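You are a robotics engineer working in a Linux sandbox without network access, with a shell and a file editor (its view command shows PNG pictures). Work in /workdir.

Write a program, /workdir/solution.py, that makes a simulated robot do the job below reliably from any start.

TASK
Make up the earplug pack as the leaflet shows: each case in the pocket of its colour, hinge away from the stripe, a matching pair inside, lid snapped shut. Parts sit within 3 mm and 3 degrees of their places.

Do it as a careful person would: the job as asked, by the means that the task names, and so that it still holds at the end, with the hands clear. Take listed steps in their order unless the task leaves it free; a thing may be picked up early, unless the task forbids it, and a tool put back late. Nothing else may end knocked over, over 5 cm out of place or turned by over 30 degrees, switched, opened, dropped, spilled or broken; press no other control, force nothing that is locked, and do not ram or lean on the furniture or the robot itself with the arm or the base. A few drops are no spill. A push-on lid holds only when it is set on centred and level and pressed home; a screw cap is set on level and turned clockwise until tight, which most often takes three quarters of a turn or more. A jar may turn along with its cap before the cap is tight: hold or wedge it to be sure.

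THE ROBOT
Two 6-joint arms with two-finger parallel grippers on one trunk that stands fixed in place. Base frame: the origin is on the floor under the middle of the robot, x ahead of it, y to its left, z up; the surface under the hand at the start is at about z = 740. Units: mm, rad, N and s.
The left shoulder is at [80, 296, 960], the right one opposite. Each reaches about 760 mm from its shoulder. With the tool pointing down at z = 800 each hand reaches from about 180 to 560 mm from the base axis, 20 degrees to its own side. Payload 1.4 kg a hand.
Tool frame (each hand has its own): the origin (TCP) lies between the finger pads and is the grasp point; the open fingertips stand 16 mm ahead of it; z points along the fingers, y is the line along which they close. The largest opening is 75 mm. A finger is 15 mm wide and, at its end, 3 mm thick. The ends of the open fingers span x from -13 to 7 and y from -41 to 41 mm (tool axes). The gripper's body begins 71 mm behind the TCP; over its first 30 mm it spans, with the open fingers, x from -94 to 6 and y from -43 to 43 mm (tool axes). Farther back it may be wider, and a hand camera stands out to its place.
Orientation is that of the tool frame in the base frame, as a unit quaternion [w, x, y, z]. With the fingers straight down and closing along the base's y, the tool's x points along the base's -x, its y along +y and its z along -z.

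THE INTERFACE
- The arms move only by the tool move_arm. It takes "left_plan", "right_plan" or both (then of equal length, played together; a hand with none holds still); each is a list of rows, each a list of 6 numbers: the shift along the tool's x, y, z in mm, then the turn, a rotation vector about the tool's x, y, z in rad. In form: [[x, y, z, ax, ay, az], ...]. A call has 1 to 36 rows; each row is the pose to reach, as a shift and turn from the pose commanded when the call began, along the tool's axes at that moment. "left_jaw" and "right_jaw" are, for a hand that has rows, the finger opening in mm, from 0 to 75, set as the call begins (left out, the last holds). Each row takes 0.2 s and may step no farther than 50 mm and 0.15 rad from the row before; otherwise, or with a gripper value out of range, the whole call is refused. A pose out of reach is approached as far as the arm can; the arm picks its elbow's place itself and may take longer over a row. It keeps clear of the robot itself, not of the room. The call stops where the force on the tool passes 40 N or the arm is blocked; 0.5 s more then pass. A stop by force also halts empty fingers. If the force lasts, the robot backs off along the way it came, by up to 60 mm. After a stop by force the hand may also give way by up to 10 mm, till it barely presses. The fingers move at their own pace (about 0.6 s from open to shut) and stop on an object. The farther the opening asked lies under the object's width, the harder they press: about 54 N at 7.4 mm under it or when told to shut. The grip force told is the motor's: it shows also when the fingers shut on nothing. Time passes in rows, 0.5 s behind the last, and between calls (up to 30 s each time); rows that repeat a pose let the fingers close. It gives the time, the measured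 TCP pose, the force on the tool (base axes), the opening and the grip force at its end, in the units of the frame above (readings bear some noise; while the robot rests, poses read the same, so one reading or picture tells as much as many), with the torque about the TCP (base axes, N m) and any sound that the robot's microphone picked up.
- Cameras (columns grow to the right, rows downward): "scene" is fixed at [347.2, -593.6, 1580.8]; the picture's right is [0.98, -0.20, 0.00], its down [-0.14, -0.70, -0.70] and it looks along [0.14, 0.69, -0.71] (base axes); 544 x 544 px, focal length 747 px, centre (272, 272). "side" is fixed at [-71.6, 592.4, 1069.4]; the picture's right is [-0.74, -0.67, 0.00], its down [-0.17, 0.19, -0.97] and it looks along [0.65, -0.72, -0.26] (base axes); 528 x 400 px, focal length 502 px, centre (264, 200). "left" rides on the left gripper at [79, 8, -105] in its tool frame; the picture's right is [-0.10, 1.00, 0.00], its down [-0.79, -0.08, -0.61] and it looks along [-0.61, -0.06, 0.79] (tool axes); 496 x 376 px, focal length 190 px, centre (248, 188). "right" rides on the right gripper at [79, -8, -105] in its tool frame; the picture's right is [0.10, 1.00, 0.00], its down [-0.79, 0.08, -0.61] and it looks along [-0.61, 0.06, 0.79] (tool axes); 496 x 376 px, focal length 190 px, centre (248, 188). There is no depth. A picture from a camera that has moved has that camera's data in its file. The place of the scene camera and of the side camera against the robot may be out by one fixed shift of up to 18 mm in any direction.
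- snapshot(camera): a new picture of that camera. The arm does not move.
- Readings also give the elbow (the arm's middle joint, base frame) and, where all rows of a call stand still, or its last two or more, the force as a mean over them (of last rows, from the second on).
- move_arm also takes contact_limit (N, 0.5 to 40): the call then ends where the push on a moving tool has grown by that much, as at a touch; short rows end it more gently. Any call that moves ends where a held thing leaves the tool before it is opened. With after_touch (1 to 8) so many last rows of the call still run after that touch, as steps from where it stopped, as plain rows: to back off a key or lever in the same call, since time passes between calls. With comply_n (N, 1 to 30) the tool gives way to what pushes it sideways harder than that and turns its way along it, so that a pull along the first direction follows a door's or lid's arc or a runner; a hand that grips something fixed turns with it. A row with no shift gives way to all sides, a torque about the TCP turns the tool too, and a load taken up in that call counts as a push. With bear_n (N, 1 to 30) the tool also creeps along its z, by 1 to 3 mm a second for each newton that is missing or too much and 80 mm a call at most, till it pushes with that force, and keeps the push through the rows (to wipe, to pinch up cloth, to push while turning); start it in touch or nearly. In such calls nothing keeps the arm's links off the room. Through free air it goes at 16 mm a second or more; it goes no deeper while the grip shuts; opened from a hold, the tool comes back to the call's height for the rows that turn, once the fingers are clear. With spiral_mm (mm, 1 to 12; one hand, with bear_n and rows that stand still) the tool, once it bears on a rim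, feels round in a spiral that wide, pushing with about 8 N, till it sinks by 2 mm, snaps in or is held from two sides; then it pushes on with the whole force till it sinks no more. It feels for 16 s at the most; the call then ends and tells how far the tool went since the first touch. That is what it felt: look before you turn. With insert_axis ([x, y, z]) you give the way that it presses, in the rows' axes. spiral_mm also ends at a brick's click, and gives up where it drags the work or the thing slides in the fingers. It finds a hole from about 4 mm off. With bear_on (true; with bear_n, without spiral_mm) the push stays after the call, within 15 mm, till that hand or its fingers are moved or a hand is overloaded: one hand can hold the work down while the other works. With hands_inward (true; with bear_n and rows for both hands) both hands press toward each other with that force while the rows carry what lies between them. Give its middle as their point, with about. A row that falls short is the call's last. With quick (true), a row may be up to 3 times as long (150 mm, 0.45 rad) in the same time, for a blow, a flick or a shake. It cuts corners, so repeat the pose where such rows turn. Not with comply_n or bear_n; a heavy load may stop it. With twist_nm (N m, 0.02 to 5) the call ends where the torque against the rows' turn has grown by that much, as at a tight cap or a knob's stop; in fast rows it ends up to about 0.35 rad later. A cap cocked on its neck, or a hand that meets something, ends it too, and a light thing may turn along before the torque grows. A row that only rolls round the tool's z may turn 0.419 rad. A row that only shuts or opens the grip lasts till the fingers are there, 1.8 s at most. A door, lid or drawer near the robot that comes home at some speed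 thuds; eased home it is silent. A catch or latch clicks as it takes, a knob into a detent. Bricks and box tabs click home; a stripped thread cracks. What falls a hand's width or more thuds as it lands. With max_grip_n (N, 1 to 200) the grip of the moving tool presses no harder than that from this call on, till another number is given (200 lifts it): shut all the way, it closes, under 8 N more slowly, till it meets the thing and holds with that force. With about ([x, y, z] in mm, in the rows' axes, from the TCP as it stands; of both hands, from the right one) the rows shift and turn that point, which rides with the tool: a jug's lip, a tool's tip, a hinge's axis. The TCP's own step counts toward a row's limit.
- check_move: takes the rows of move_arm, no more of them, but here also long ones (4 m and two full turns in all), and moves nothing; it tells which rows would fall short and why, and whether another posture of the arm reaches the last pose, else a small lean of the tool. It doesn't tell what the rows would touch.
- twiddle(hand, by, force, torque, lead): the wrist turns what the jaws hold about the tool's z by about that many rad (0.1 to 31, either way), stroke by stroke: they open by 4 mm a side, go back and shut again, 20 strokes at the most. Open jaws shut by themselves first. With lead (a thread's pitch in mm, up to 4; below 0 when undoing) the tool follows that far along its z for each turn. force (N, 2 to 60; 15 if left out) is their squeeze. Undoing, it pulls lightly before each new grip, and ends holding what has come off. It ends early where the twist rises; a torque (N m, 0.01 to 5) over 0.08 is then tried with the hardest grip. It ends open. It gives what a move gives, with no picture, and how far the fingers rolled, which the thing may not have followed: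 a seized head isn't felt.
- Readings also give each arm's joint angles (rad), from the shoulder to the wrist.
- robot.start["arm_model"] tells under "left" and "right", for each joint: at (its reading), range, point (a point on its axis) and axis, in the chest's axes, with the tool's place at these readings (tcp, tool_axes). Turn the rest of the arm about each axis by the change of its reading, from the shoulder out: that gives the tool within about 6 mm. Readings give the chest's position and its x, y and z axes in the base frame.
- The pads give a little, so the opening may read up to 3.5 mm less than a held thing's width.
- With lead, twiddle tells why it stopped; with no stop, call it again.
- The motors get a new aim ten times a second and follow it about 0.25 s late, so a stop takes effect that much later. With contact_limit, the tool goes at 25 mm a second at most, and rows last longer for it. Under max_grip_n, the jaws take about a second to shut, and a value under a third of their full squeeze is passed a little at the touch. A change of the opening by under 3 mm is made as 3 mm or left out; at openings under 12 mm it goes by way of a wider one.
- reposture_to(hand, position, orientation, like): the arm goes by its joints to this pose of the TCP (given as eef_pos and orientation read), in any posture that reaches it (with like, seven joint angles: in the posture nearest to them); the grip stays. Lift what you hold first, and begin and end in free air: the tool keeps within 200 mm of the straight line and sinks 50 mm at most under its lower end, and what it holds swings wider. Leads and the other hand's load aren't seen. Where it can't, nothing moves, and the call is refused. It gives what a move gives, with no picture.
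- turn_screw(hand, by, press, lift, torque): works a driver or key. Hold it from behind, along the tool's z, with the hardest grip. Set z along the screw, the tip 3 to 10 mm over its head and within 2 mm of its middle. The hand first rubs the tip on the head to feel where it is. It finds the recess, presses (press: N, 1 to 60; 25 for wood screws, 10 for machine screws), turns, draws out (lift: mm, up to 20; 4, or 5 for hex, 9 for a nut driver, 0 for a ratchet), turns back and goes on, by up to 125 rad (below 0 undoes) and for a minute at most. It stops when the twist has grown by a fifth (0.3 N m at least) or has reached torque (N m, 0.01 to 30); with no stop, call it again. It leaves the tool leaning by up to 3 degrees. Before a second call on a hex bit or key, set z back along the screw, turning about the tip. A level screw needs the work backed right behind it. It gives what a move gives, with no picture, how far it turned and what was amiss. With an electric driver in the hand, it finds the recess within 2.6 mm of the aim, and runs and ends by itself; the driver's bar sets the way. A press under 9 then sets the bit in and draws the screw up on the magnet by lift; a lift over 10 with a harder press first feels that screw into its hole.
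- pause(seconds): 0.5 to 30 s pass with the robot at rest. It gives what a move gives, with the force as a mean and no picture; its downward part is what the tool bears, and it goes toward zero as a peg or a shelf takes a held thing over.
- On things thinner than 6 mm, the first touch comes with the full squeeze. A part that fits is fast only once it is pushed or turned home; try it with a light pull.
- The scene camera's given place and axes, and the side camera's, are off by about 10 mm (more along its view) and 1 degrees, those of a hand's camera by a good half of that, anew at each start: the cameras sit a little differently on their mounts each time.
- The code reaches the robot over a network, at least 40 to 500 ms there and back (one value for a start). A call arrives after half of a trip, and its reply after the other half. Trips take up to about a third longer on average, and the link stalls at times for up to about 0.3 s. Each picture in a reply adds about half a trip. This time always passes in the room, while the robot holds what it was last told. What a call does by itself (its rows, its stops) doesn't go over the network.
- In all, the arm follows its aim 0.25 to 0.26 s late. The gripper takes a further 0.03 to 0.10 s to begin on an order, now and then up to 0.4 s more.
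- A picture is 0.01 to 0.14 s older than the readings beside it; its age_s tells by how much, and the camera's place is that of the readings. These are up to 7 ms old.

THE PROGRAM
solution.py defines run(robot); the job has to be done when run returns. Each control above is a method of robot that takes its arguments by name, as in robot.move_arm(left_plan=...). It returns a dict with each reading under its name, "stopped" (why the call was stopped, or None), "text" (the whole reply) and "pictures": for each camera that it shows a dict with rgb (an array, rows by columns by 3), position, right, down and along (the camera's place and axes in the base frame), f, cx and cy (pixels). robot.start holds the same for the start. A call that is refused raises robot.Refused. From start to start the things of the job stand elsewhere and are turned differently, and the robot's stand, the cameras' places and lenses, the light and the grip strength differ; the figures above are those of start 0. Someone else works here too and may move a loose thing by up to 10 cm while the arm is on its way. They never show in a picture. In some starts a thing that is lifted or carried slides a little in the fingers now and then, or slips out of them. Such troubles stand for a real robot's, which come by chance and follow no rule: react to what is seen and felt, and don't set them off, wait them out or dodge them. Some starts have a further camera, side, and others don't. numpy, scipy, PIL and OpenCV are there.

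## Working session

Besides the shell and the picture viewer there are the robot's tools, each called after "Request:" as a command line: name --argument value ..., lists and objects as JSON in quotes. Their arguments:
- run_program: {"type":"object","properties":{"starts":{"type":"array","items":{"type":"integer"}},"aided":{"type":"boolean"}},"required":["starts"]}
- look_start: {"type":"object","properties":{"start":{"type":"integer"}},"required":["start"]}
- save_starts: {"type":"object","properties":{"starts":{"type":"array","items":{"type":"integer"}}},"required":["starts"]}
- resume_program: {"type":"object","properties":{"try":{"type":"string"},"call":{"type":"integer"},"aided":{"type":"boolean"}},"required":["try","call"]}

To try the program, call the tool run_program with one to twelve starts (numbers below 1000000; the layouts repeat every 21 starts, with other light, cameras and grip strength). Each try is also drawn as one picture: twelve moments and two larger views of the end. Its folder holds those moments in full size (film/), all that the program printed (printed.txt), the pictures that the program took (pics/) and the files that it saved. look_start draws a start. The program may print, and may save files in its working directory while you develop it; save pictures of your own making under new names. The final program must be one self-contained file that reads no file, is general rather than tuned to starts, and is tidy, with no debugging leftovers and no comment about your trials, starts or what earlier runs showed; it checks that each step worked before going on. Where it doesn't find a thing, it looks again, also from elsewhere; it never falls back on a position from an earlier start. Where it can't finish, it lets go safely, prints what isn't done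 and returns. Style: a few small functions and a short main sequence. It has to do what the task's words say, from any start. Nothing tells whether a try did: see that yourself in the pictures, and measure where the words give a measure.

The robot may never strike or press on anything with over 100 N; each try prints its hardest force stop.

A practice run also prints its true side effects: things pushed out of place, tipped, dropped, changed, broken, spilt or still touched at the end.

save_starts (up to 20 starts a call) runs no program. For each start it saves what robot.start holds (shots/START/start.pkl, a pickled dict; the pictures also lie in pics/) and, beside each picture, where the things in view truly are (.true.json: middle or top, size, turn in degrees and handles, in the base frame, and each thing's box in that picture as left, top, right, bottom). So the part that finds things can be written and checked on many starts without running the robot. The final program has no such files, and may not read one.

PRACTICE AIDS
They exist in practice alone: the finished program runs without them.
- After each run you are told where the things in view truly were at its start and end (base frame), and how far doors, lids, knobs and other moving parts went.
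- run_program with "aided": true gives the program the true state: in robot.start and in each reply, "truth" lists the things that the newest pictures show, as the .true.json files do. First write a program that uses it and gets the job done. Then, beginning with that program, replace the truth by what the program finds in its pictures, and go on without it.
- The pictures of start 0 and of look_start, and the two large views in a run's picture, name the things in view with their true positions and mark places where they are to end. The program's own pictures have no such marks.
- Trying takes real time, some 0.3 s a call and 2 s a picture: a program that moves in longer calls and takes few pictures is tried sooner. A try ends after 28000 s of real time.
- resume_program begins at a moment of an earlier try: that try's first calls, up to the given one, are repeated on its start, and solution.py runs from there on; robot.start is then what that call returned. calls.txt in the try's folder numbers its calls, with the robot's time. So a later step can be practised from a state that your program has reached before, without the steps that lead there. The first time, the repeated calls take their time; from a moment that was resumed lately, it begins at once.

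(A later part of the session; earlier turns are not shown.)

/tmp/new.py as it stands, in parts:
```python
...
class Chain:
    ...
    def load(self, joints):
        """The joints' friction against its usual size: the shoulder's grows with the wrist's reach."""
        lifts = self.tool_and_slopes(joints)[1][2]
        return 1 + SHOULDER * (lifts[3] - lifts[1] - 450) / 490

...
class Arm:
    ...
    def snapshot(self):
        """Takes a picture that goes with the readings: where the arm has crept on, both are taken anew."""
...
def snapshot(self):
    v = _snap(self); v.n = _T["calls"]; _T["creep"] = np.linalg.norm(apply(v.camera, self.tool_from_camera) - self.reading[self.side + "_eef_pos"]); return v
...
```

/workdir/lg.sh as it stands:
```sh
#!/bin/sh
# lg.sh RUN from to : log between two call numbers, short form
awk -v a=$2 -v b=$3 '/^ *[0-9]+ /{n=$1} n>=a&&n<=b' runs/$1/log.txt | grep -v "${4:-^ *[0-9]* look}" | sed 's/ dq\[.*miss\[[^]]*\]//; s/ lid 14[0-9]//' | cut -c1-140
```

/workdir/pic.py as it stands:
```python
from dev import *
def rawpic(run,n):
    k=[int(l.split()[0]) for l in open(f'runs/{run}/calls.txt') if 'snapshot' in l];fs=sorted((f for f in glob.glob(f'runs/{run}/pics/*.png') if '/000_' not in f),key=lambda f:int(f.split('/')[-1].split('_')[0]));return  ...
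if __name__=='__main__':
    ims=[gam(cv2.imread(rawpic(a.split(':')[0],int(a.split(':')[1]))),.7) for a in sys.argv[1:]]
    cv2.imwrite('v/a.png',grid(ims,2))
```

```bash
cd /workdir && ./lg.sh 052_start1115 36 100 xxxx | cut -c1-135
```

```text
  36 l 10r (30.5,83.0,11.3|r0.4 p27.9 y-0.7) w34.2 F[0 0 0] 
LET_GO left red case (35.3,82.6,3.5|r0.0 p-0.0 y0.0)
  37 l 3r (30.5,83.0,11.3|r0.4 p27.9 y-0.7) w44.2 F[ 0  0 -1] 
  38 l 7r (34.3,81.8,21.5|r0.1 p29.0 y-0.7) w44.2 F[ 0  0 -1] 
  39 l 7r (32.5,82.2,45.7|r0.1 p28.9 y-0.7) w44.2 F[-2  0  0] 
INSPECT red case
  40 l 10r (10.1,128.9,53.6|r-0.0 p12.0 y-0.1) w14.1 F[-1  1 -1] 
  41 look (10.1,129.9,53.5|r-0.0 p12.0 y0.1) jump[-0.   1.  -0.1] sh 0.95 chi 0.8 tray[0.3 0.1] c0.6
  42 l 9r (7.8,37.5,53.5|r0.3 p11.9 y-0.3) w14.1 F[-3  1 -1] 
  43 look (7.8,37.1,53.8|r0.3 p12.0 y-0.5) jump[ 0.  -0.5  0.2] sh 0.94 chi 0.6 tray[0.1 0. ] c0.5
       red case (36.2,83.1,0.5|r0.3 p1.0 y-0.2) d[ 1.1  0.5 -3. ] lid -0 sh 0.57 ov 0.57 TRUE [34.  83.   3.8] t0 y0
       red case (33.5,82.2,4.9|r1.2 p1.5 y1.3) d[-1.6 -0.4  1.4] sh 0.80 ov 0.78 TRUE [34.  83.   3.8] t0 y0
  TR seat_case red f [-27.2 -45.5  50.3].6 case [34. 83.  9.] 0.0 0 tray [30.  0.] 0.0
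CHECKPOINT 43
SEAT_CASE yellow
  44 l 16r (-163.9,246.1,180.3|r-0.0 p10.1 y0.0) w14.1 F[3 1 1] 
PICK right yellow case
  45 r 19r (22.4,-234.1,46.2|r0.3 p28.0 y0.4) w47.0 F[2 1 1] 
  46 look (20.3,-236.5,46.2|r0.2 p28.0 y0.4) jump[-2.2 -2.4  0. ] sh 0.95 chi 1.1 tray[0.  0.1] c1.2
       yellow case (25.3,-234.7,0.0|r-0.0 p-0.0 y-0.2) d[0.3 0.6 0. ] sh 0.88 ov 0.90 TRUE [  25.  -235.    -0.2] t0 y0
  47 r 9r (22.5,-234.3,6.3|r-0.2 p27.9 y-0.2) w47.0 F[-1 -1  0] 
  48 look (23.0,-235.8,6.2|r-0.2 p27.9 y-0.4) jump[ 0.5 -1.5 -0.1] sh 0.97 chi 1.7 tray[0.1 0.1] c1.1
       yellow case (25.8,-235.0,0.0|r-0.0 p-0.0 y0.7) d[ 0.5 -0.3  0. ] sh 0.88 ov 0.89 TRUE [  25.  -235.    -0.2] t0 y0
  49 r 6r (23.3,-236.7,6.2|r-0.2 p27.9 y-0.5) w34.2 F[0 0 0] 
SET_DOWN right yellow case (-55.0,0.0,0.0|r0.0 p-0.0 y-0.0)
  50 r 8r (23.2,-237.4,43.3|r-0.3 p27.9 y-0.5) w34.2 F[2 1 0] 
  51 r 17r (-59.2,0.2,45.0|r0.0 p27.5 y0.1) w34.2 F[1 1 0] 
  52 look (-54.9,0.1,45.5|r-0.4 p27.7 y0.0) jump[ 4.3 -0.1  0.5] sh 0.87 chi 2.5 tray[0.1 0.2] c1.0
       yellow case (-52.1,0.0,40.0|r-0.4 p-0.9 y-0.0) d[ 0.  -0.   0.7] sh 0.78 ov 0.79 TRUE [-52.    0.   39.8] t1 y0
  53 r 9r (-57.4,-0.7,11.3|r0.0 p27.9 y-0.2) w34.2 F[ 0 -1  0] 
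  54 r 6r (-58.0,-3.0,6.1|r-0.4 p27.5 y-0.3) w34.2 F[-5 -4  0] 
LET_GO right yellow case (-55.0,0.0,0.0|r0.0 p-0.0 y-0.0)
  55 r 3r (-57.6,-3.4,6.1|r-0.4 p27.5 y-0.3) w44.2 F[-2 -2  0] 
  56 r 7r (-56.1,-0.8,14.0|r0.2 p28.1 y-0.3) w44.2 F[-3 -3 -1] 
  57 r 8r (-56.0,-1.0,43.5|r-0.0 p28.0 y-0.1) w44.2 F[5 4 1] 
  58 r 23r (-147.5,-427.3,178.3|r0.1 p9.8 y5.9) w44.2 F[-1  0 -1] 
PICK left yellow case
  59 l 20r (-57.1,-1.8,44.7|r-0.1 p27.9 y-0.2) w47.4 F[ 1  0 -1] 
  60 look (-55.3,-0.2,44.9|r0.0 p27.9 y-0.1) jump[1.8 1.6 0.2] sh 0.90 chi 2.9 tray[0.4 0.1] c1.0
       yellow case (-54.4,-3.1,-0.0|r0.0 p0.0 y1.3) d[ 0.6 -3.1 -0. ] sh 0.33 ov 0.63 TRUE [-53.   -3.    5.8] t22 y0
       spot yellow case (-68.3,-2.8,0.0|r0.0 p-0.0 y-0.2) 0.59 ON LID
       spot yellow case (-68.3,-2.8,0.0|r0.0 p-0.0 y-0.2) 0.59 ON LID
TROUBLE in pick the yellow case isn't where it was
SEAT_CASE yellow
SEARCH yellow case
  61 l 10r (-52.3,96.6,55.0|r0.0 p11.7 y0.2) w14.1 F[ 4 -1  0] 
  62 look (-52.5,95.7,55.1|r0.0 p11.8 y0.1) jump[-0.2 -0.9  0.1] sh 0.92 chi 1.3 tray[ 0.5 -0. ] c0.7
       spot yellow case (-55.2,-9.1,-0.0|r0.0 p0.0 y19.7) 0.58 
       spot yellow case (-64.5,-1.5,-0.0|r-0.0 p-0.0 y-5.9) 0.56 ON LID
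PICK left yellow case
  63 l 13r (-57.1,-8.4,46.2|r0.1 p27.8 y19.7) w47.0 F[2 0 0] 
  64 look (-57.4,-8.4,45.3|r0.2 p27.7 y19.7) jump[-0.3  0.1 -0.9] sh 0.95 chi 1.1 tray[ 0.3 -0.1] c1.5
       yellow case (-54.4,-3.9,0.0|r0.0 p0.0 y-0.3) d[0.8 5.3 0. ] sh 0.21 ov 0.61 TRUE [-53.   -3.    5.8] t22 y0
       spot yellow case (-68.3,-2.2,0.0|r0.0 p0.0 y-0.1) 0.55 ON LID
       spot yellow case (-68.3,-2.2,0.0|r0.0 p0.0 y-0.1) 0.55 ON LID
TROUBLE in pick the yellow case isn't where it was
SEAT_CASE yellow
SEARCH yellow case
  65 l 13r (-78.3,91.3,53.2|r0.1 p11.6 y0.2) w14.1 F[-1  0 -1] 
  66 look (-78.1,90.3,54.0|r0.1 p11.8 y0.0) jump[ 0.2 -1.   0.8] sh 0.93 chi 1.4 tray[ 0.4 -0.1] c0.4
       spot yellow case (-11.6,-5.9,0.0|r-0.0 p0.0 y163.2) 0.58 
       spot yellow case (-46.3,3.5,0.0|r0.0 p0.0 y-15.0) 0.57 ON LID
  67 l 13r (-164.3,244.1,180.2|r0.1 p10.0 y0.1) w14.1 F[3 0 1] 
PICK right yellow case
  68 r 27r (-18.3,-20.6,48.6|r0.3 p38.2 y-16.9) w14.1 F[-2 -2  1] 
  69 look (-20.4,-20.2,47.9|r0.1 p38.1 y-16.7) jump[-2.   0.4 -0.7] sh 0.93 chi 2.2 tray[ 0.4 -0.1] c1.2
       yellow case (-11.2,-3.6,0.0|r-0.0 p0.0 y167.7) d[0.4 2.2 0. ] sh 0.33 ov 0.70 TRUE [-53.   -3.    5.8] t22 y0
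       spot yellow case (-66.8,-2.5,-0.0|r0.0 p-0.0 y-0.8) 0.64 ON LID
       spot yellow case (-66.8,-2.5,-0.0|r0.0 p-0.0 y-0.8) 0.64 ON LID
TROUBLE in pick the yellow case isn't where it was
SEAT_CASE yellow
SEARCH yellow case
  70 r 22r (-147.8,-427.8,178.1|r-0.0 p9.7 y5.9) w14.1 F[-2  0 -1] 
  71 l 16r (-49.9,98.4,53.5|r0.3 p12.1 y0.1) w14.1 F[-2  0  0] 
  72 look (-50.1,99.5,53.2|r0.3 p12.1 y0.3) jump[-0.2  1.2 -0.2] sh 0.91 chi 0.7 tray[ 0.3 -0. ] c0.5
       spot yellow case (-55.4,-9.4,-0.0|r0.0 p0.0 y20.6) 0.57 
       spot yellow case (-63.9,-0.7,-0.0|r0.0 p-0.0 y-7.5) 0.57 ON LID
PICK left yellow case
  73 l 13r (-60.1,-10.4,44.6|r-0.0 p27.8 y20.3) w47.0 F[-6  3 -1] 
  74 look (-59.9,-10.4,44.4|r0.1 p27.8 y20.3) jump[ 0.2  0.1 -0.2] sh 0.95 chi 0.7 tray[ 0.2 -0. ] c1.5
       yellow case (-54.4,-4.3,0.0|r0.0 p0.0 y-0.0) d[1.  5.1 0. ] sh 0.24 ov 0.58 TRUE [-53.   -3.    5.8] t22 y0
       spot yellow case (-68.6,-1.8,-0.0|r0.0 p0.0 y-0.4) 0.61 ON LID
       spot yellow case (-68.6,-1.8,-0.0|r0.0 p0.0 y-0.4) 0.61 ON LID
TROUBLE in pick the yellow case isn't where it was
SEAT_CASE yellow
SEARCH yellow case
  75 l 13r (-75.8,90.5,55.2|r0.0 p12.0 y0.1) w14.1 F[1 0 0] 
  76 look (-75.5,90.5,55.7|r-0.0 p12.1 y0.1) jump[ 0.3 -0.   0.5] sh 0.94 chi 0.7 tray[ 0.4 -0.1] c0.6
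       spot yellow case (-46.0,2.7,0.0|r0.0 p0.0 y-14.4) 0.59 ON LID
       spot yellow case (-46.0,2.7,0.0|r0.0 p0.0 y-14.4) 0.59 ON LID
  77 l 13r (-162.1,246.3,181.0|r-0.1 p10.5 y0.2) w14.1 F[ 0 -1  0] 
PICK right yellow case
  78 r 27r (-19.2,-21.9,42.8|r-0.3 p37.8 y-17.6) w14.1 F[5 5 0] 
  79 look (-18.3,-22.6,42.9|r-0.3 p37.9 y-17.7) jump[ 0.9 -0.7  0. ] sh 0.93 chi 1.3 tray[ 0.4 -0.1] c1.7
       yellow case (-11.9,-4.0,0.0|r-0.0 p0.0 y167.4) d[-0.4  2.7  0. ] sh 0.25 ov 0.69 TRUE [-53.   -3.    5.8] t22 y0
       spot yellow case (-29.8,-3.4,0.0|r-0.0 p0.0 y-179.3) 0.61 
       spot yellow case (-66.9,-2.8,0.0|r0.0 p-0.0 y-0.1) 0.57 ON LID
TROUBLE in pick the yellow case isn't where it was
SEAT_CASE yellow
SEARCH yellow case
  80 r 22r (-146.4,-428.1,179.0|r-0.1 p10.0 y6.2) w14.1 F[0 0 0] 
  81 l 16r (-47.7,97.8,52.8|r-0.0 p12.0 y0.3) w14.1 F[ 3 -1  0] 
  82 look (-48.1,97.3,52.6|r-0.0 p12.0 y0.3) jump[-0.4 -0.5 -0.2] sh 0.91 chi 0.5 tray[0.3 0. ] c1.0
       spot yellow case (-55.1,-9.1,-0.0|r0.0 p0.0 y20.0) 0.54 
       spot yellow case (-64.1,-1.4,-0.0|r0.0 p-0.0 y-6.4) 0.54 ON LID
  83 l 13r (-35.5,-69.8,98.8|r0.1 p19.6 y0.1) w14.1 F[-5  3 -2] 
  84 look (-36.4,-70.4,98.4|r-0.0 p19.6 y0.0) jump[-0.9 -0.6 -0.3] sh 0.92 chi 1.6 tray[ 0.2 -0. ] c0.6
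       spot yellow case (-63.2,-3.2,-0.0|r0.0 p-0.0 y2.1) 0.67 ON LID
       spot yellow case (-63.2,-3.2,-0.0|r0.0 p-0.0 y2.1) 0.67 ON LID
  85 l 18r (-166.5,244.9,179.4|r0.0 p10.0 y-0.1) w14.1 F[1 0 0] 
PICK right yellow case
  86 r 28r (-27.8,-1.8,46.7|r0.2 p33.0 y1.8) w47.4 F[-6 -8 -1] 
  87 look (-27.6,-2.1,46.9|r0.3 p33.0 y1.8) jump[ 0.3 -0.3  0.2] sh 0.90 chi 1.0 tray[0.1 0. ] c0.7
       yellow case (-22.3,-2.3,0.0|r0.0 p0.0 y-178.2) d[ 2.4 -0.4  0. ] sh 0.50 ov 0.74 TRUE [-53.   -3.    5.8] t22 y0
       spot yellow case (-66.7,-2.2,0.0|r0.0 p-0.0 y-0.8) 0.64 ON LID
       spot yellow case (-66.7,-2.2,0.0|r0.0 p-0.0 y-0.8) 0.64 ON LID
  88 r 9r (-32.6,-5.0,2.3|r-0.5 p32.8 y-2.3) w47.4 F[ 1  2 -1] 
  89 look (-32.0,-4.4,2.3|r-0.5 p32.8 y-2.2) jump[ 0.6  0.7 -0. ] sh 0.79 chi 1.1 tray[ 0.2 -0. ] c1.1
       yellow case (-31.5,-3.1,0.0|r0.0 p-0.0 y176.4) d[-2.2 -0.4  0. ] sh 0.39 ov 0.71 TRUE [-53.   -3.    5.8] t22 y0
  90 r 6r (-33.9,-3.5,6.2|r0.2 p32.3 y-3.1) w47.4 F[-2 -2  1] 
  91 look (-34.3,-3.7,6.4|r0.1 p32.3 y-3.0) jump[-0.4 -0.2  0.1] sh 0.77 chi 0.5 tray[ 0.6 -0. ] c1.3
       yellow case (-32.4,-3.0,0.0|r0.0 p-0.0 y175.0) d[-0.9  0.2  0. ] sh 0.35 ov 0.68 TRUE [-53.   -3.    5.8] t22 y0
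  92 r 6r (-33.5,-3.4,6.4|r0.8 p32.3 y-4.3) w47.4 F[0 1 1] 
  93 look (-34.2,-2.5,6.4|r0.8 p32.3 y-4.2) jump[-0.7  0.8  0. ] sh 0.77 chi 1.0 tray[ 0.8 -0. ] c1.2
       yellow case (-33.5,-3.0,0.0|r0.0 p-0.0 y174.2) d[-1.2 -0.   0. ] sh 0.27 ov 0.70 TRUE [-53.   -3.    5.8] t22 y0
TROUBLE in pick the yellow case isn't where it was
  TR seat_case yellow f [ 155.3 -235.2  179.4].7 case [-53.  -3.  11.] 0.0 22 tray [30.  0.] 0.0
CHECKPOINT 93
SEAT_CASE green
  94 r 8r (-32.7,-0.5,46.7|r1.0 p32.4 y-4.0) w47.4 F[-5 -5  0] 
  95 r 23r (-147.2,-427.6,179.8|r-0.1 p10.1 y5.9) w47.4 F[-2  0  0] 
PICK left green case
  96 l 16r (19.3,234.2,43.8|r-0.2 p27.6 y-1.1) w47.0 F[0 0 0] 
  97 look (20.0,233.6,43.7|r-0.3 p27.5 y-1.2) jump[ 0.6 -0.6 -0.1] sh 0.95 chi 1.4 tray[ 0.9 -0. ] c0.9
       green case (25.4,235.2,0.0|r-0.0 p0.0 y-0.6) d[ 0.3 -0.7  0. ] sh 0.91 ov 0.82 TRUE [ 25.  235.   -0.2] t0 y0
  98 l 9r (22.1,235.2,7.1|r0.0 p27.7 y-0.2) w47.0 F[0 0 0] 
  99 look (21.1,236.2,6.6|r0.1 p27.7 y-0.1) jump[-1.   1.  -0.5] sh 0.93 chi 1.3 tray[ 0.7 -0. ] c0.9
       green case (24.9,235.6,0.0|r-0.0 p0.0 y-1.2) d[-0.5  0.4  0. ] sh 0.87 ov 0.81 TRUE [ 25.  235.   -0.2] t0 y0
 100 l 6r (21.1,237.1,6.6|r0.1 p27.7 y-0.0) w34.2 F[0 0 0] 
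PUT left green case
```

```bash
cd /workdir && cat > solution.py <<'E'
def run(robot):
    for k in range(2):
        r = robot.snapshot(camera="right")
        print([(u["centre"], u["tilt"]) for u in r["truth"] if u["name"] == "tinted case"], [u["now"] for u in r["truth"] if u["name"] == "yellow case lid"])
        robot.pause(seconds=1)
E
sed -n 52,60p runs/052_start1115/calls.txt | cut -c1-200; rm -f v/a.png; python pic.py 052_start1115:52 052_start1115:60 052_start1115:62 052_start1115:84
```

```text
52 86.9 s snapshot
53 89.5 s move_arm
54 91.3 s move_arm
55 92.5 s move_arm
56 94.5 s move_arm
57 96.8 s move_arm
58 102.3 s move_arm
59 106.9 s move_arm
60 107.0 s snapshot
```

View /workdir/v/a.png

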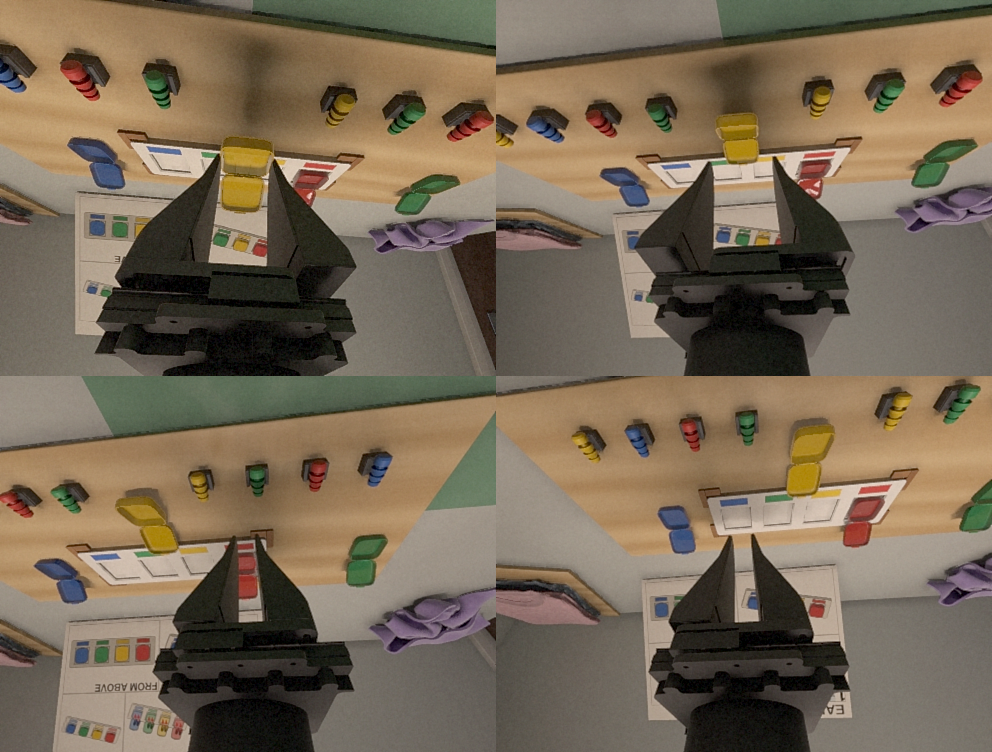

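Request:
resume_program --try "052_start1115" --call 55 --aided true

```text
start 1115: the program ran to its end; ended at 96 s after 4 calls; force stops 0; side effects: none; picture: runs/053_start1115/film.png
truly, at the start (base frame, mm): tinted case middle [535.0, 245.0, 756.0], turned -90.0 degrees; silicone plug middle [438.0, -28.0, 766.0], turned -90.0 degrees; silicone plug middle [438.0, 236.0, 766.0], turned -90.0 degrees; tinted case middle [535.0, -155.0, 756.0], turned -90.0 degrees; silicone plug middle [438.0, 140.0, 766.0], turned -90.0 degrees; silicone plug middle [438.0, -124.0, 766.0], turned -90.0 degrees; tinted case middle [535.0, 315.0, 756.0], turned -90.0 degrees; silicone plug middle [438.0, 188.0, 766.0], turned -90.0 degrees; silicone plug middle [438.0, 20.0, 766.0], turned -90.0 degrees; tinted case middle [535.0, -85.0, 756.0], turned -90.0 degrees; silicone plug middle [438.0, -76.0, 766.0], turned -90.0 degrees; silicone plug middle [438.0, 284.0, 766.0], turned -90.0 degrees; yellow pyjama top middle [480.0, -566.0, 768.0], its own corners (two of the hem, then the upper outer ends) [[417.0, -548.0, 742.0], [446.0, -635.0, 742.0], [476.0, -662.0, 741.0], [436.0, -484.0, 741.0]], the middle of its top edge [580.0, -588.0, 742.0], 20% lying open; earplug board middle [510.0, 80.0, 751.0], turned -90.0 degrees; red case lid middle [571.0, 245.0, 767.0], turned to 146.3 degrees (shut 0.0, open 170.0); pack tray middle [540.0, 80.0, 755.0], turned -90.0 degrees
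truly, at the end (base frame, mm): tinted case middle [544.0, 163.0, 760.0], turned -90.0 degrees; silicone plug middle [438.0, -28.0, 766.0], turned -90.0 degrees; silicone plug middle [438.0, 236.0, 766.0], turned -90.0 degrees; tinted case middle [457.0, 77.0, 762.0], turned -90.0 degrees; silicone plug middle [438.0, 140.0, 766.0], turned -90.0 degrees; silicone plug middle [438.0, -124.0, 766.0], turned -90.0 degrees; tinted case middle [535.0, 315.0, 756.0], turned -90.0 degrees; silicone plug middle [438.0, 188.0, 766.0], turned -90.0 degrees; silicone plug middle [438.0, 20.0, 766.0], turned -90.0 degrees; tinted case middle [535.0, -85.0, 756.0], turned -90.0 degrees; silicone plug middle [438.0, -76.0, 766.0], turned -90.0 degrees; silicone plug middle [438.0, 284.0, 766.0], turned -90.0 degrees; yellow case lid middle [495.0, 77.0, 759.0], turned to 146.7 degrees (shut 0.0, open 170.0); earplug board middle [510.0, 80.0, 751.0], turned -90.0 degrees; pack tray middle [540.0, 80.0, 755.0], turned -90.0 degrees; red case lid middle [580.0, 163.0, 771.0], turned to 146.6 degrees (shut 0.0, open 170.0)
truly, parts that move: red case lid turns from 0 (shut) to 170 (open) degrees: 146.3 at the start, 146.3 to 146.6 on the way, 146.6 at the end; green case lid turns from 0 (shut) to 170 (open) degrees: 146.3 at the start, 146.3 to 146.4 on the way, 146.4 at the end; yellow case lid turns from 0 (shut) to 170 (open) degrees: 146.3 at the start, 146.3 to 146.7 on the way, 146.7 at the end; blue case lid turns from 0 (shut) to 170 (open) degrees: 146.3 at the start, 146.3 to 146.4 on the way, 146.4 at the end
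[([544.0, 163.0, 760.0], 0), ([457.0, 77.0, 762.0], 22), ([535.0, 315.0, 756.0], 0), ([535.0, -85.0, 756.0], 0)] [146.7]
[([544.0, 163.0, 760.0], 0), ([457.0, 77.0, 762.0], 22), ([535.0, 315.0, 756.0], 0), ([535.0, -85.0, 756.0], 0)] [146.7]
```

Request:
resume_program --try "052_start1115" --call 54 --aided true

```text
start 1115: the program ran to its end; ended at 95 s after 4 calls; force stops 0; side effects: tinted yellow is still touched; picture: runs/054_start1115/film.png
truly, at the start (base frame, mm): tinted case middle [535.0, 245.0, 756.0], turned -90.0 degrees; silicone plug middle [438.0, -28.0, 766.0], turned -90.0 degrees; silicone plug middle [438.0, 236.0, 766.0], turned -90.0 degrees; tinted case middle [535.0, -155.0, 756.0], turned -90.0 degrees; silicone plug middle [438.0, 140.0, 766.0], turned -90.0 degrees; silicone plug middle [438.0, -124.0, 766.0], turned -90.0 degrees; tinted case middle [535.0, 315.0, 756.0], turned -90.0 degrees; silicone plug middle [438.0, 188.0, 766.0], turned -90.0 degrees; silicone plug middle [438.0, 20.0, 766.0], turned -90.0 degrees; tinted case middle [535.0, -85.0, 756.0], turned -90.0 degrees; silicone plug middle [438.0, -76.0, 766.0], turned -90.0 degrees; silicone plug middle [438.0, 284.0, 766.0], turned -90.0 degrees; yellow pyjama top middle [480.0, -566.0, 768.0], its own corners (two of the hem, then the upper outer ends) [[417.0, -548.0, 742.0], [446.0, -635.0, 742.0], [476.0, -662.0, 741.0], [436.0, -484.0, 741.0]], the middle of its top edge [580.0, -588.0, 742.0], 20% lying open; earplug board middle [510.0, 80.0, 751.0], turned -90.0 degrees; red case lid middle [571.0, 245.0, 767.0], turned to 146.3 degrees (shut 0.0, open 170.0); pack tray middle [540.0, 80.0, 755.0], turned -90.0 degrees
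truly, at the end (base frame, mm): tinted case middle [544.0, 163.0, 760.0], turned -90.0 degrees; silicone plug middle [438.0, -28.0, 766.0], turned -90.0 degrees; silicone plug middle [438.0, 236.0, 766.0], turned -90.0 degrees; tinted case middle [454.0, 78.0, 757.0], turned -90.0 degrees; silicone plug middle [438.0, 140.0, 766.0], turned -90.0 degrees; silicone plug middle [438.0, -124.0, 766.0], turned -90.0 degrees; tinted case middle [535.0, 315.0, 756.0], turned -90.0 degrees; silicone plug middle [438.0, 188.0, 766.0], turned -90.0 degrees; silicone plug middle [438.0, 20.0, 766.0], turned -90.0 degrees; tinted case middle [535.0, -85.0, 756.0], turned -90.0 degrees; silicone plug middle [438.0, -76.0, 766.0], turned -90.0 degrees; silicone plug middle [438.0, 284.0, 766.0], turned -90.0 degrees; yellow case lid middle [490.0, 77.0, 768.0], turned to 146.8 degrees (shut 0.0, open 170.0); earplug board middle [510.0, 80.0, 751.0], turned -90.0 degrees; pack tray middle [540.0, 80.0, 755.0], turned -90.0 degrees; red case lid middle [580.0, 163.0, 771.0], turned to 146.6 degrees (shut 0.0, open 170.0)
truly, parts that move: red case lid turns from 0 (shut) to 170 (open) degrees: 146.3 at the start, 146.3 to 146.6 on the way, 146.6 at the end; green case lid turns from 0 (shut) to 170 (open) degrees: 146.3 at the start, 146.3 to 146.4 on the way, 146.4 at the end; yellow case lid turns from 0 (shut) to 170 (open) degrees: 146.3 at the start, 146.3 to 146.8 on the way, 146.8 at the end; blue case lid turns from 0 (shut) to 170 (open) degrees: 146.3 at the start, 146.3 to 146.4 on the way, 146.4 at the end
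[([544.0, 163.0, 760.0], 0), ([454.0, 77.0, 757.0], 1), ([535.0, 315.0, 756.0], 0), ([535.0, -85.0, 756.0], 0)] [146.7]
[([544.0, 163.0, 760.0], 0), ([454.0, 77.0, 757.0], 1), ([535.0, 315.0, 756.0], 0), ([535.0, -85.0, 756.0], 0)] [146.7]
```

```bash
cd /workdir && ./lg.sh 052_start1115 385 420 xxxx | cut -c1-150 | grep -v " look ("; python - <<'E'
import pickle
L=pickle.load(open('/workdir/runs/050_start1098/log.pkl','rb'))
T=[d for d in L if d.get('truth')][-1]['truth']
print([ (u['name'],u['centre'],u.get('now'),u.get('tilt'),u.get('handles')) for u in T if 'blue' in u['name'] or 'tray' in u['name'] or u['name']=='tinted case'])
E
```

```text
       green pair (-35.6,83.9,5.5|r0.0 p0.0 y0.4) d[-0.   0.1 -0. ] sh 0.93 ov 0.48 TRUE [-36.  93.   6.] t0 y-1 [-36.  74.   6.] t0 y1
 386 l 9r (-38.8,84.3,4.3|r-0.0 p27.8 y0.5) w39.4 F[-2  1  0] 
 388 l 6r (-38.7,83.4,4.4|r0.3 p28.0 y0.7) w39.4 F[-1  0  1] 
 390 l 6r (-38.6,83.3,4.5|r0.3 p28.0 y0.7) w21.8 F[0 1 0] 
PUT left green pair
 391 l 9r (-39.2,84.2,43.5|r0.2 p27.8 y0.9) w21.8 F[-1  1  0] 
 392 l 10r (-48.0,-27.2,44.4|r0.2 p28.0 y-0.2) w21.8 F[-1  1 -1] 
       green pair (-45.1,-27.2,44.6|r0.2 p-0.2 y-0.2) d[-0.  -0.  -0.1] sh 0.91 ov 0.51 TRUE [-46. -33.  45.] t0 y0 [-45. -21.  45.] t1 y0
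 394 l 9r (34.2,-27.1,44.1|r-0.3 p28.5 y-0.7) w21.8 F[-4  2  0] 
 396 l 7r (34.3,-28.8,25.9|r-0.6 p28.4 y-1.2) w21.8 F[-1  0  0] 
 398 l 6r (34.6,-27.3,25.2|r-0.1 p28.6 y-0.9) w21.8 F[0 1 0] 
 400 l 7r (33.1,-25.3,18.8|r0.1 p27.9 y-0.7) w21.8 F[-2  1  0] 
 402 l 5r (32.4,-26.0,17.8|r0.2 p27.9 y-0.8) w21.8 F[ 1 -1  1] 
 404 l 5r (31.1,-25.2,13.8|r0.4 p27.5 y-0.8) w21.8 F[ 4 -1  0] 
 407 l 6r (36.5,-28.1,31.7|r-0.7 p29.0 y-0.9) w21.8 F[2 1 1] 
 409 l 6r (34.8,-27.3,25.9|r-0.7 p28.4 y-0.7) w21.8 F[-2  2  1] 
 411 l 8r (31.9,-25.7,16.5|r-0.2 p27.6 y-0.7) w21.8 F[0 0 0] 
LET_GO left green pair (35.4,-26.3,11.4|r0.0 p-0.0 y-0.8)
 413 l 3r (31.2,-25.3,15.4|r-0.1 p27.4 y-0.7) w24.6 F[ 0  0 -1] 
 414 l 7r (34.2,-27.1,24.5|r-0.5 p28.3 y-0.7) w24.6 F[ 4 -3  0] 
 415 l 7r (36.0,-27.1,48.0|r-0.7 p28.6 y-0.6) w24.6 F[-4  2  0] 
 416 l 6r (51.2,-27.1,54.9|r-0.3 p28.3 y-0.1) w15.7 F[-6  3 -1] 
       green case (35.3,-31.7,3.5|r-0.0 p0.0 y0.6) d[ 0.6 -4.7  0. ] sh 0.11 ov 0.20 TRUE [ 33.  -82.    3.8] t0 y0
TROUBLE in fill_case the green case has left its pocket
FILL_CASE green
SEAT_CASE green
SEARCH green case
 418 l 10r (13.5,73.6,53.9|r0.0 p12.1 y0.1) w15.7 F[-6  2 -1] 
       spot green case (33.8,26.9,3.5|r0.0 p0.0 y2.3) 0.95 
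       spot green case (80.1,24.8,0.0|r0.0 p-0.0 y179.4) 0.73 ON LID
PICK left green case
 420 l 10r (28.5,26.9,44.4|r0.2 p27.8 y2.4) w46.7 F[-4  1 -1] 
[('tinted case', [544.0, 113.0, 760.0], None, 0, None), ('tinted case', [544.0, 57.0, 760.0], None, 0, None), ('tinted case', [543.0, 3.0, 760.0], None, 0, None), ('tinted case', [446.0, 28.0, 761.0], None, 17, None), ('blue case lid', [483.0, 28.0, 760.0], 149.1, None, [[500.0, 28.0, 768.0]]), ('pack tray', [539.0, 30.0, 755.0], None, 0, None)]
```

```bash
cd /workdir && grep -nE "^(SEAT|FILL|PUT|LET_GO|SET_DOWN|INSPECT|TROUBLE|SEARCH|ROCK|PICK)|  TR " runs/052_start1115/log.txt | sed -n '30,95p' | cut -c1-150
```

```text
170:SEARCH yellow case
181:PICK right yellow case
196:TROUBLE in pick the yellow case isn't where it was
197:  TR seat_case yellow f [ 155.3 -235.2  179.4] lid 146.7 case [-53.  -3.  11.] 0.0 22 tray [30.  0.] 0.0
199:SEAT_CASE green
202:PICK left green case
210:PUT left green case
222:LET_GO left green case (35.5,-27.7,3.5|r0.0 p-0.0 y0.0)
226:INSPECT green case
233:  TR seat_case green f [-25.  -45.7  48.3] lid 146.7 case [ 35. -27.   9.] 0.0 0 tray [30.  0.] 0.0
235:SEAT_CASE blue
237:PICK right blue case
245:PUT right blue case
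263:LET_GO right blue case (35.3,-82.7,3.5|r0.0 p-0.0 y-0.1)
267:INSPECT blue case
274:  TR seat_case blue f [-199.2  327.5  176.4] lid 146.8 case [ 33. -83.   9.] 0.0 0 tray [30.  0.] 0.0
276:FILL_CASE red
277:SEAT_CASE red
280:PICK left red plug
290:PUT left red plug
304:LET_GO left red plug (-35.0,93.3,5.5|r0.0 p-0.0 y-0.0)
311:PICK left red plug
321:PUT left red plug
335:LET_GO left red plug (-35.0,74.7,5.5|r0.0 p-0.0 y-0.0)
342:PICK left red pair
349:PUT left red pair
380:LET_GO left red pair (35.9,83.4,11.4|r0.0 p-0.0 y-1.0)
388:  TR fill_case red f [13.4  0.8 49.4] lid 146.9 case [34. 83.  9.] -1.0 0 tray [30.  0.] 0.0 P[ 2. -5.  3.]-1,0 P[1. 7. 3.]-1,0
390:FILL_CASE yellow
391:SEAT_CASE yellow
393:PICK right yellow case
399:TROUBLE in pick the yellow case isn't where it was
400:FILL_CASE yellow
401:SEAT_CASE yellow
402:SEARCH yellow case
408:PICK left yellow case
422:PUT left yellow case
437:LET_GO left yellow case (34.9,27.5,3.5|r0.0 p-0.0 y-0.1)
441:INSPECT yellow case
449:PICK left yellow plug
461:PUT left yellow plug
582:TROUBLE in put the yellow plug doesn't go down into its place
583:SET_DOWN left yellow plug (-55.0,0.0,5.5|r0.0 p-0.0 y-0.0)
590:LET_GO left yellow plug (-55.0,0.0,5.5|r0.0 p-0.0 y-0.0)
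594:  TR fill_case yellow f [-87.5 -29.1  43.7] lid 147.9 case [33. 28.  9.] 0.0 0 tray [29.  1.] 0.0
596:FILL_CASE green
597:SEAT_CASE green
599:PICK left green plug
607:PUT left green plug
617:LET_GO left green plug (-35.0,93.3,5.5|r0.0 p-0.0 y-0.0)
624:PICK left green plug
636:PUT left green plug
647:LET_GO left green plug (-35.0,74.7,5.5|r0.0 p-0.0 y-0.0)
654:PICK left green pair
663:PUT left green pair
687:LET_GO left green pair (35.4,-26.3,11.4|r0.0 p-0.0 y-0.8)
694:TROUBLE in fill_case the green case has left its pocket
695:FILL_CASE green
696:SEAT_CASE green
697:SEARCH green case
702:PICK left green case
710:PUT left green case
915:TROUBLE in put the green case doesn't go down into its place
916:SET_DOWN left green case (-55.0,0.0,0.0|r0.0 p-0.0 y-0.0)
923:LET_GO left green case (-55.0,0.0,0.0|r0.0 p-0.0 y-0.0)
927:FILL_CASE green
```

```bash
cd /workdir && sed -n '402,448p' runs/052_start1115/log.txt | grep -v " look (" | sed 's/ dq\[.*miss\[[^]]*\]//' | cut -c1-150; cat p3_view.py | sed -n 1,110p
```

```text
SEARCH yellow case
 224 r 23r (-146.6,-428.0,178.1|r0.1 p9.8 y6.1) w47.4 F[0 1 0] 
 225 l 18r (14.6,74.9,53.4|r0.1 p11.7 y0.2) w15.4 F[-4  2 -1] 
       spot yellow case (34.9,-26.9,3.5|r-0.0 p0.0 y-0.1) 0.68 
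       spot yellow case (-57.8,-2.5,0.0|r0.0 p-0.0 y-4.9) 0.65 ON LID
PICK left yellow case
 227 l 12r (30.3,-26.9,42.2|r0.0 p32.9 y-0.1) w47.4 F[-1  0  0] 
       yellow case (35.5,-26.3,3.5|r-0.0 p0.0 y-0.8) d[ 0.6  0.5 -0. ] lid 147 sh 0.95 ov 0.00 TRUE [ 35.  -27.    3.8] t0 y0
 229 l 8r (33.5,-27.5,13.3|r-0.2 p33.0 y-0.9) w47.4 F[0 1 1] 
       yellow case (35.7,-26.6,3.5|r-0.0 p0.0 y-0.4) d[ 0.3 -0.3 -0. ] lid 147 sh 0.78 ov -0.00 TRUE [ 35.  -27.    3.8] t0 y0
 231 l 6r (29.6,-25.5,10.5|r-0.9 p31.5 y-0.5) w47.4 F[-1 -1  0] 
       yellow case (35.6,-26.1,3.5|r-0.0 p0.0 y-1.5) d[-0.1  0.6  0. ] lid 147 sh 0.78 ov -0.00 TRUE [ 35.  -27.    3.8] t0 y0
 233 l 6r (29.2,-26.6,10.7|r-0.5 p31.6 y-1.2) w47.4 F[ 0 -1  1] 
       yellow case (35.5,-26.4,3.5|r-0.0 p0.0 y-1.2) d[-0.1 -0.3  0. ] lid 147 sh 0.75 ov -0.01 TRUE [ 35.  -27.    3.8] t0 y0
 235 l 6r (29.8,-26.6,10.8|r-0.7 p31.7 y-1.2) w34.2 F[ 0 -1  0] 
PUT left yellow case
 236 l 8r (30.4,-27.7,45.8|r-0.7 p31.7 y-1.4) w34.2 F[ 4 -3  0] 
 237 l 7r (33.5,25.8,44.7|r-0.5 p32.3 y-0.1) w34.2 F[ 4 -3  0] 
       yellow case (40.0,26.7,38.0|r-0.4 p0.1 y0.2) d[0. 0. 0.] lid 147 sh 0.84 ov 0.00 TRUE [39.  28.  38.8] t1 y1
 239 l 8r (30.8,26.0,21.1|r-0.5 p33.1 y-0.4) w34.2 F[-3  1 -1] 
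       yellow case (36.7,25.4,14.0|r-0.6 p-0.2 y-0.3) d[ 0.   0.  -0.2] lid 147 sh 0.74 ov 0.00 TRUE [36.  27.  14.8] t1 y0
 241 l 6r (32.2,26.5,21.7|r-0.5 p33.4 y-0.3) w34.2 F[-2  2 -2] 
       yellow case (38.3,25.5,14.7|r-0.6 p-0.6 y-0.2) d[ 0.  -0.  -0.2] lid 147 sh 0.75 ov 0.00 TRUE [37.  27.  15.8] t2 y1
 243 l 9r (28.2,27.6,10.8|r0.0 p32.3 y-0.5) w34.2 F[-1  0  0] 
       yellow case (34.8,27.5,3.4|r-0.1 p0.8 y-0.4) d[ 0.  -0.  -0.3] lid 147 sh 0.68 ov -0.02 TRUE [33.  28.   3.8] t1 y1
 245 l 10r (28.8,27.6,10.8|r-0.1 p32.3 y-0.4) w34.2 F[-2  0  0] 
LET_GO left yellow case (34.9,27.5,3.5|r0.0 p-0.0 y-0.1)
 246 l 3r (28.8,27.5,10.8|r-0.1 p32.3 y-0.3) w44.2 F[-2  1  0] 
 247 l 7r (33.0,26.6,21.8|r-0.6 p33.4 y-0.2) w44.2 F[0 0 0] 
 248 l 7r (33.9,26.1,45.8|r-0.7 p33.7 y-0.3) w44.2 F[-3  1 -1] 
INSPECT yellow case
 249 l 12r (7.4,72.7,54.3|r0.2 p11.7 y-0.0) w14.4 F[-8  1 -1] 
 251 l 9r (8.7,-18.4,52.1|r0.0 p19.9 y-0.4) w14.4 F[-4  3  0] 
       yellow case (35.5,28.3,0.9|r-0.1 p0.8 y0.5) d[ 1.1  0.3 -2.6] lid -0 sh 0.53 ov 0.00 TRUE [33.  28.   3.8] t0 y0
       yellow case (32.9,28.8,4.4|r-0.9 p1.4 y-1.0) d[-1.4  0.8  0.9] lid 146 sh 0.80 ov 0.00 TRUE [33.  28.   3.8] t0 y0
PAIR_UP yellow pair

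# ---------------------------------------------------------------- pictures and outline fitting

TINTS = {"red": (3.0, 1.5), "yellow": (-1.5, -3.0), "green": (-3.5, -2.0), "blue": (-1.5, 2.5)}


def ramp(value, low, high):
    return np.clip((value - low) / (high - low), 0, 1)


class View:
    """A picture, its camera's pose, and how much each pixel looks like each material."""

    def __init__(self, picture, gains=1.0):
        self.rgb = (picture["rgb"] * gains).astype(np.float32)
        self.focal = picture["f"]
        self.centre = np.array([picture["cx"], picture["cy"]]) - 0.5
        axes = np.column_stack([picture[name] for name in ("right", "down", "along")])
        self.camera = pose(picture["position"], Rotation.from_matrix(axes).as_matrix())
        self.hidden = np.zeros(self.rgb.shape[:2], np.uint8)
        soft = cv2.GaussianBlur(self.rgb, (0, 0), 0.7) + 3
        warm, cold = np.log(soft[..., 0] / soft[..., 1]), np.log(soft[..., 2] / soft[..., 1])
        light = soft.max(axis=2)
        lit = ramp(light, 10, 18)
        self.looks = {
            "red": ramp(warm, 0.6, 0.9) * ramp(cold, -1.3, -1.0) * lit,
            "yellow": ramp(cold, -0.8, -1.15) * ramp(warm, -0.1, 0.1) * ramp(warm, 0.85, 0.65) * lit,
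            "green": ramp(warm, -0.1, -0.45) * ramp(warm + cold, -0.62, -0.9) * ramp(cold, 0.0, -0.2) * lit,
            "blue": ramp(cold, -0.05, 0.25) * ramp(warm, 0.1, -0.1) * lit,
            "wood": ramp(warm - cold, 0.37, 0.55) * ramp(warm, 0.0, 0.12) * ramp(warm, 0.7, 0.55)
            * ramp(cold, -1.1, -0.85) * ramp(light, 20, 45),
            "white": ramp(np.hypot(warm - 0.09, cold + 0.12), 0.31, 0.17) * ramp(light, 35, 80),
            "dark": ramp(light, 85, 50),
            "light": 2.5 * np.log(light),
        }
        self.looks["paint"] = np.max([self.looks[colour] for colour in COLOURS], axis=0)
        for colour, (by_warm, by_cold) in TINTS.items():
            self.looks[colour + " tint"] = by_warm * warm + by_cold * cold

    def project(self, points):
        """Pixels of points given in the camera's frame."""
        return self.centre + self.focal * points[..., :2] / np.maximum(points[..., 2:], 5.0)

    def pixels(self, points):
        return self.project(apply(inverse(self.camera), points))

    def on_plane(self, pixels, height):
        """Where the rays of these pixels meet a level plane."""
        rays = np.insert((np.asarray(pixels) - self.centre) / self.focal, 2, 1.0, axis=-1)
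        rays = rays @ self.camera[:3, :3].T
        return self.camera[:3, 3] + rays * (height - self.camera[2, 3]) / np.minimum(rays[..., 2:], -1e-3)

    def shows(self, pixels):
        return sample(1 - self.hidden, pixels, cv2.INTER_NEAREST) > 0

    def cover(self, mask, points, margin):
        """Marks the outline of a convex body (camera frame) in a mask."""
        hull = np.round(cv2.convexHull(self.project(points).astype(np.float32))).astype(np.int32)
        cv2.fillConvexPoly(mask, hull, 1)
        if margin:
            cv2.polylines(mask, [hull], True, 1, 2 * margin)


def sample(image, pixels, how=cv2.INTER_LINEAR):
    spots = np.asarray(pixels, np.float32)
    values = cv2.remap(image, spots.reshape(len(spots), -1, 2), None, how)
    return values.reshape(spots.shape[:-1] + image.shape[2:])


def edge_points(view, corners, edges, spacing=3.0):
    """Spreads points over edges (pairs of corner numbers, the inside on their right in the picture).

    Gives each point's edge and its share of the way along it."""
    first, last = corners[edges[:, 0]], corners[edges[:, 1]]
    counts = np.ceil(np.linalg.norm(view.project(last) - view.project(first), axis=1) / spacing)
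    counts = np.clip(counts, 1, 40).astype(int)
    which = np.repeat(np.arange(len(edges)), counts)
    rank = np.arange(len(which)) - np.repeat(np.cumsum(counts) - counts, counts)
    ahead = np.minimum(first[which, 2], last[which, 2]) > 15
    return which[ahead], ((rank + 0.5) / counts[which])[ahead]


def find_edges(view, pixels, normals, inside, reach):
    """Seeks, along each normal, the edge at which the given material ends: its offset and trust."""
    steps = np.arange(-2 * reach - 6, 2 * reach + 7) / 2
    spots = pixels[:, None] + steps[:, None] * normals[:, None]
    along = 0.8 * normals[:, None, ::-1] * [1, -1]
    colour = sum(sample(view.rgb, spots + k * along) for k in (-1, 0, 1)) / 3
    look = np.zeros(spots.shape[:2])
    for name in set(inside):
        look[inside == name] = sample(view.looks[name], spots[inside == name])
    count = len(steps) - 12

    def at(values, *shifts):
        return sum(values[:, 6 + k:6 + k + count] for k in shifts) / len(shifts)

    within, beyond = at(colour, -3, -4), at(colour, 3, 4)
    change = at(colour, 1, 2) - at(colour, -1, -2)
    strength = np.linalg.norm(change / (within + beyond + 24), axis=2)
    pale = np.isin(inside, ("wood", "white"))[:, None]
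    darker = ramp(within.sum(axis=2) / (beyond.sum(axis=2) + 1), 1.3, 1.9) * pale
    ends = at(look, -3, -4, -5) - at(look, 3, 4, 5) * (1 - darker)
    seen = view.shows(spots)
    score = ends * np.sqrt(ramp(strength, 0.03, np.where(pale, 0.25, 0.5))) * (at(seen * 1.0, -4, 0, 4) == 1)
    best = np.argmax(score * (1 - 0.4 * (steps[6:-6] / reach) ** 2), axis=1)
    rows = np.arange(len(pixels))[:, None]
    near = colour[rows, best[:, None] + np.arange(2, 11)]
    span = near[:, -2:].mean(axis=1) - near[:, :2].mean(axis=1)
    slope = np.maximum(np.einsum("nkc,nc->nk", np.diff(near, axis=1), span), 0) ** 2 + 1e-9
    fine = slope @ (np.arange(8) - 3.5) / slope.sum(axis=1) / 2
```

```bash
cd /workdir && ls && wc -l p*.py hooks.py && cat build.sh && cat ed1.py
```

```text
__pycache__
base0.py
base1.py
build.sh
c2.py
cams.pkl
dev.py
e1.py
e10.py
e11.py
e12.py
e13.py
e14.py
e15.py
e16.py
e17.py
e18.py
e19.py
e2.py
e20.py
e21.py
e22.py
e23.py
e24.py
e25.py
e26.py
e27.py
e3.py
e4.py
e5.py
e6.py
e7.py
e8.py
e9.py
ed1.py
hooks.py
incase.pkl
kin.py
la.py
lead.py
lg.sh
mont.py
off.py
old
old_p6.py
onlid.pkl
p1_geom.py
p2_shapes.py
p3_view.py
p4_find.py
p5_arm.py
p6_hand.py
p7_task.py
pic.py
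pics
pl.py
runs
shots
show.py
sm.py
solution.py
start0
t1.py
t10.py
t11.py
t12.py
t13.py
t14.py
t15.py
t2.py
t20.py
t21.py
t22.py
t23.py
t24.py
t25.py
t26.py
t27.py
t28.py
t29.py
t3.py
t30.py
t31.py
t32.py
t33.py
t34.py
t35.py
t36.py
t37.py
t38.py
t39.py
t4.py
t40.py
t41.py
t42.py
t43.py
t44.py
t45.py
t46.py
t47.py
t48.py
t49.py
t5.py
t50.py
t51.py
t52.py
t53.py
t54.py
t55.py
t56.py
t57.py
t58.py
t59.py
t6.py
t60.py
t61.py
t62.py
t63.py
t64.py
t65.py
t66.py
t67.py
t68.py
t69.py
t7.py
t70.py
t71.py
t72.py
t73.py
t74.py
t8.py
t9.py
tt.py
v
v1.py
   63 p1_geom.py
  117 p2_shapes.py
  199 p3_view.py
  231 p4_find.py
  255 p5_arm.py
  238 p6_hand.py
  287 p7_task.py
    6 pic.py
   21 pl.py
  117 hooks.py
 1534 total
#!/bin/sh
# ./build.sh [final] : concatenates the parts into solution.py
cd /workdir
cat p1_geom.py p2_shapes.py p3_view.py p4_find.py p5_arm.py p6_hand.py p7_task.py > solution.py
[ "$1" = final ] || cat $1 hooks.py >> solution.py
python -m py_compile solution.py
def sub(f,a,b,n=1):
    s=open(f).read(); assert s.count(a)>=1,(f,a); open(f,'w').write(s.replace(a,b) if n==0 else s.replace(a,b,n))
def cut(f,a,b,new):
    s=open(f).read(); i=s.index(a); j=s.index(b,i); open(f,'w').write(s[:i]+new+s[j:])
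```

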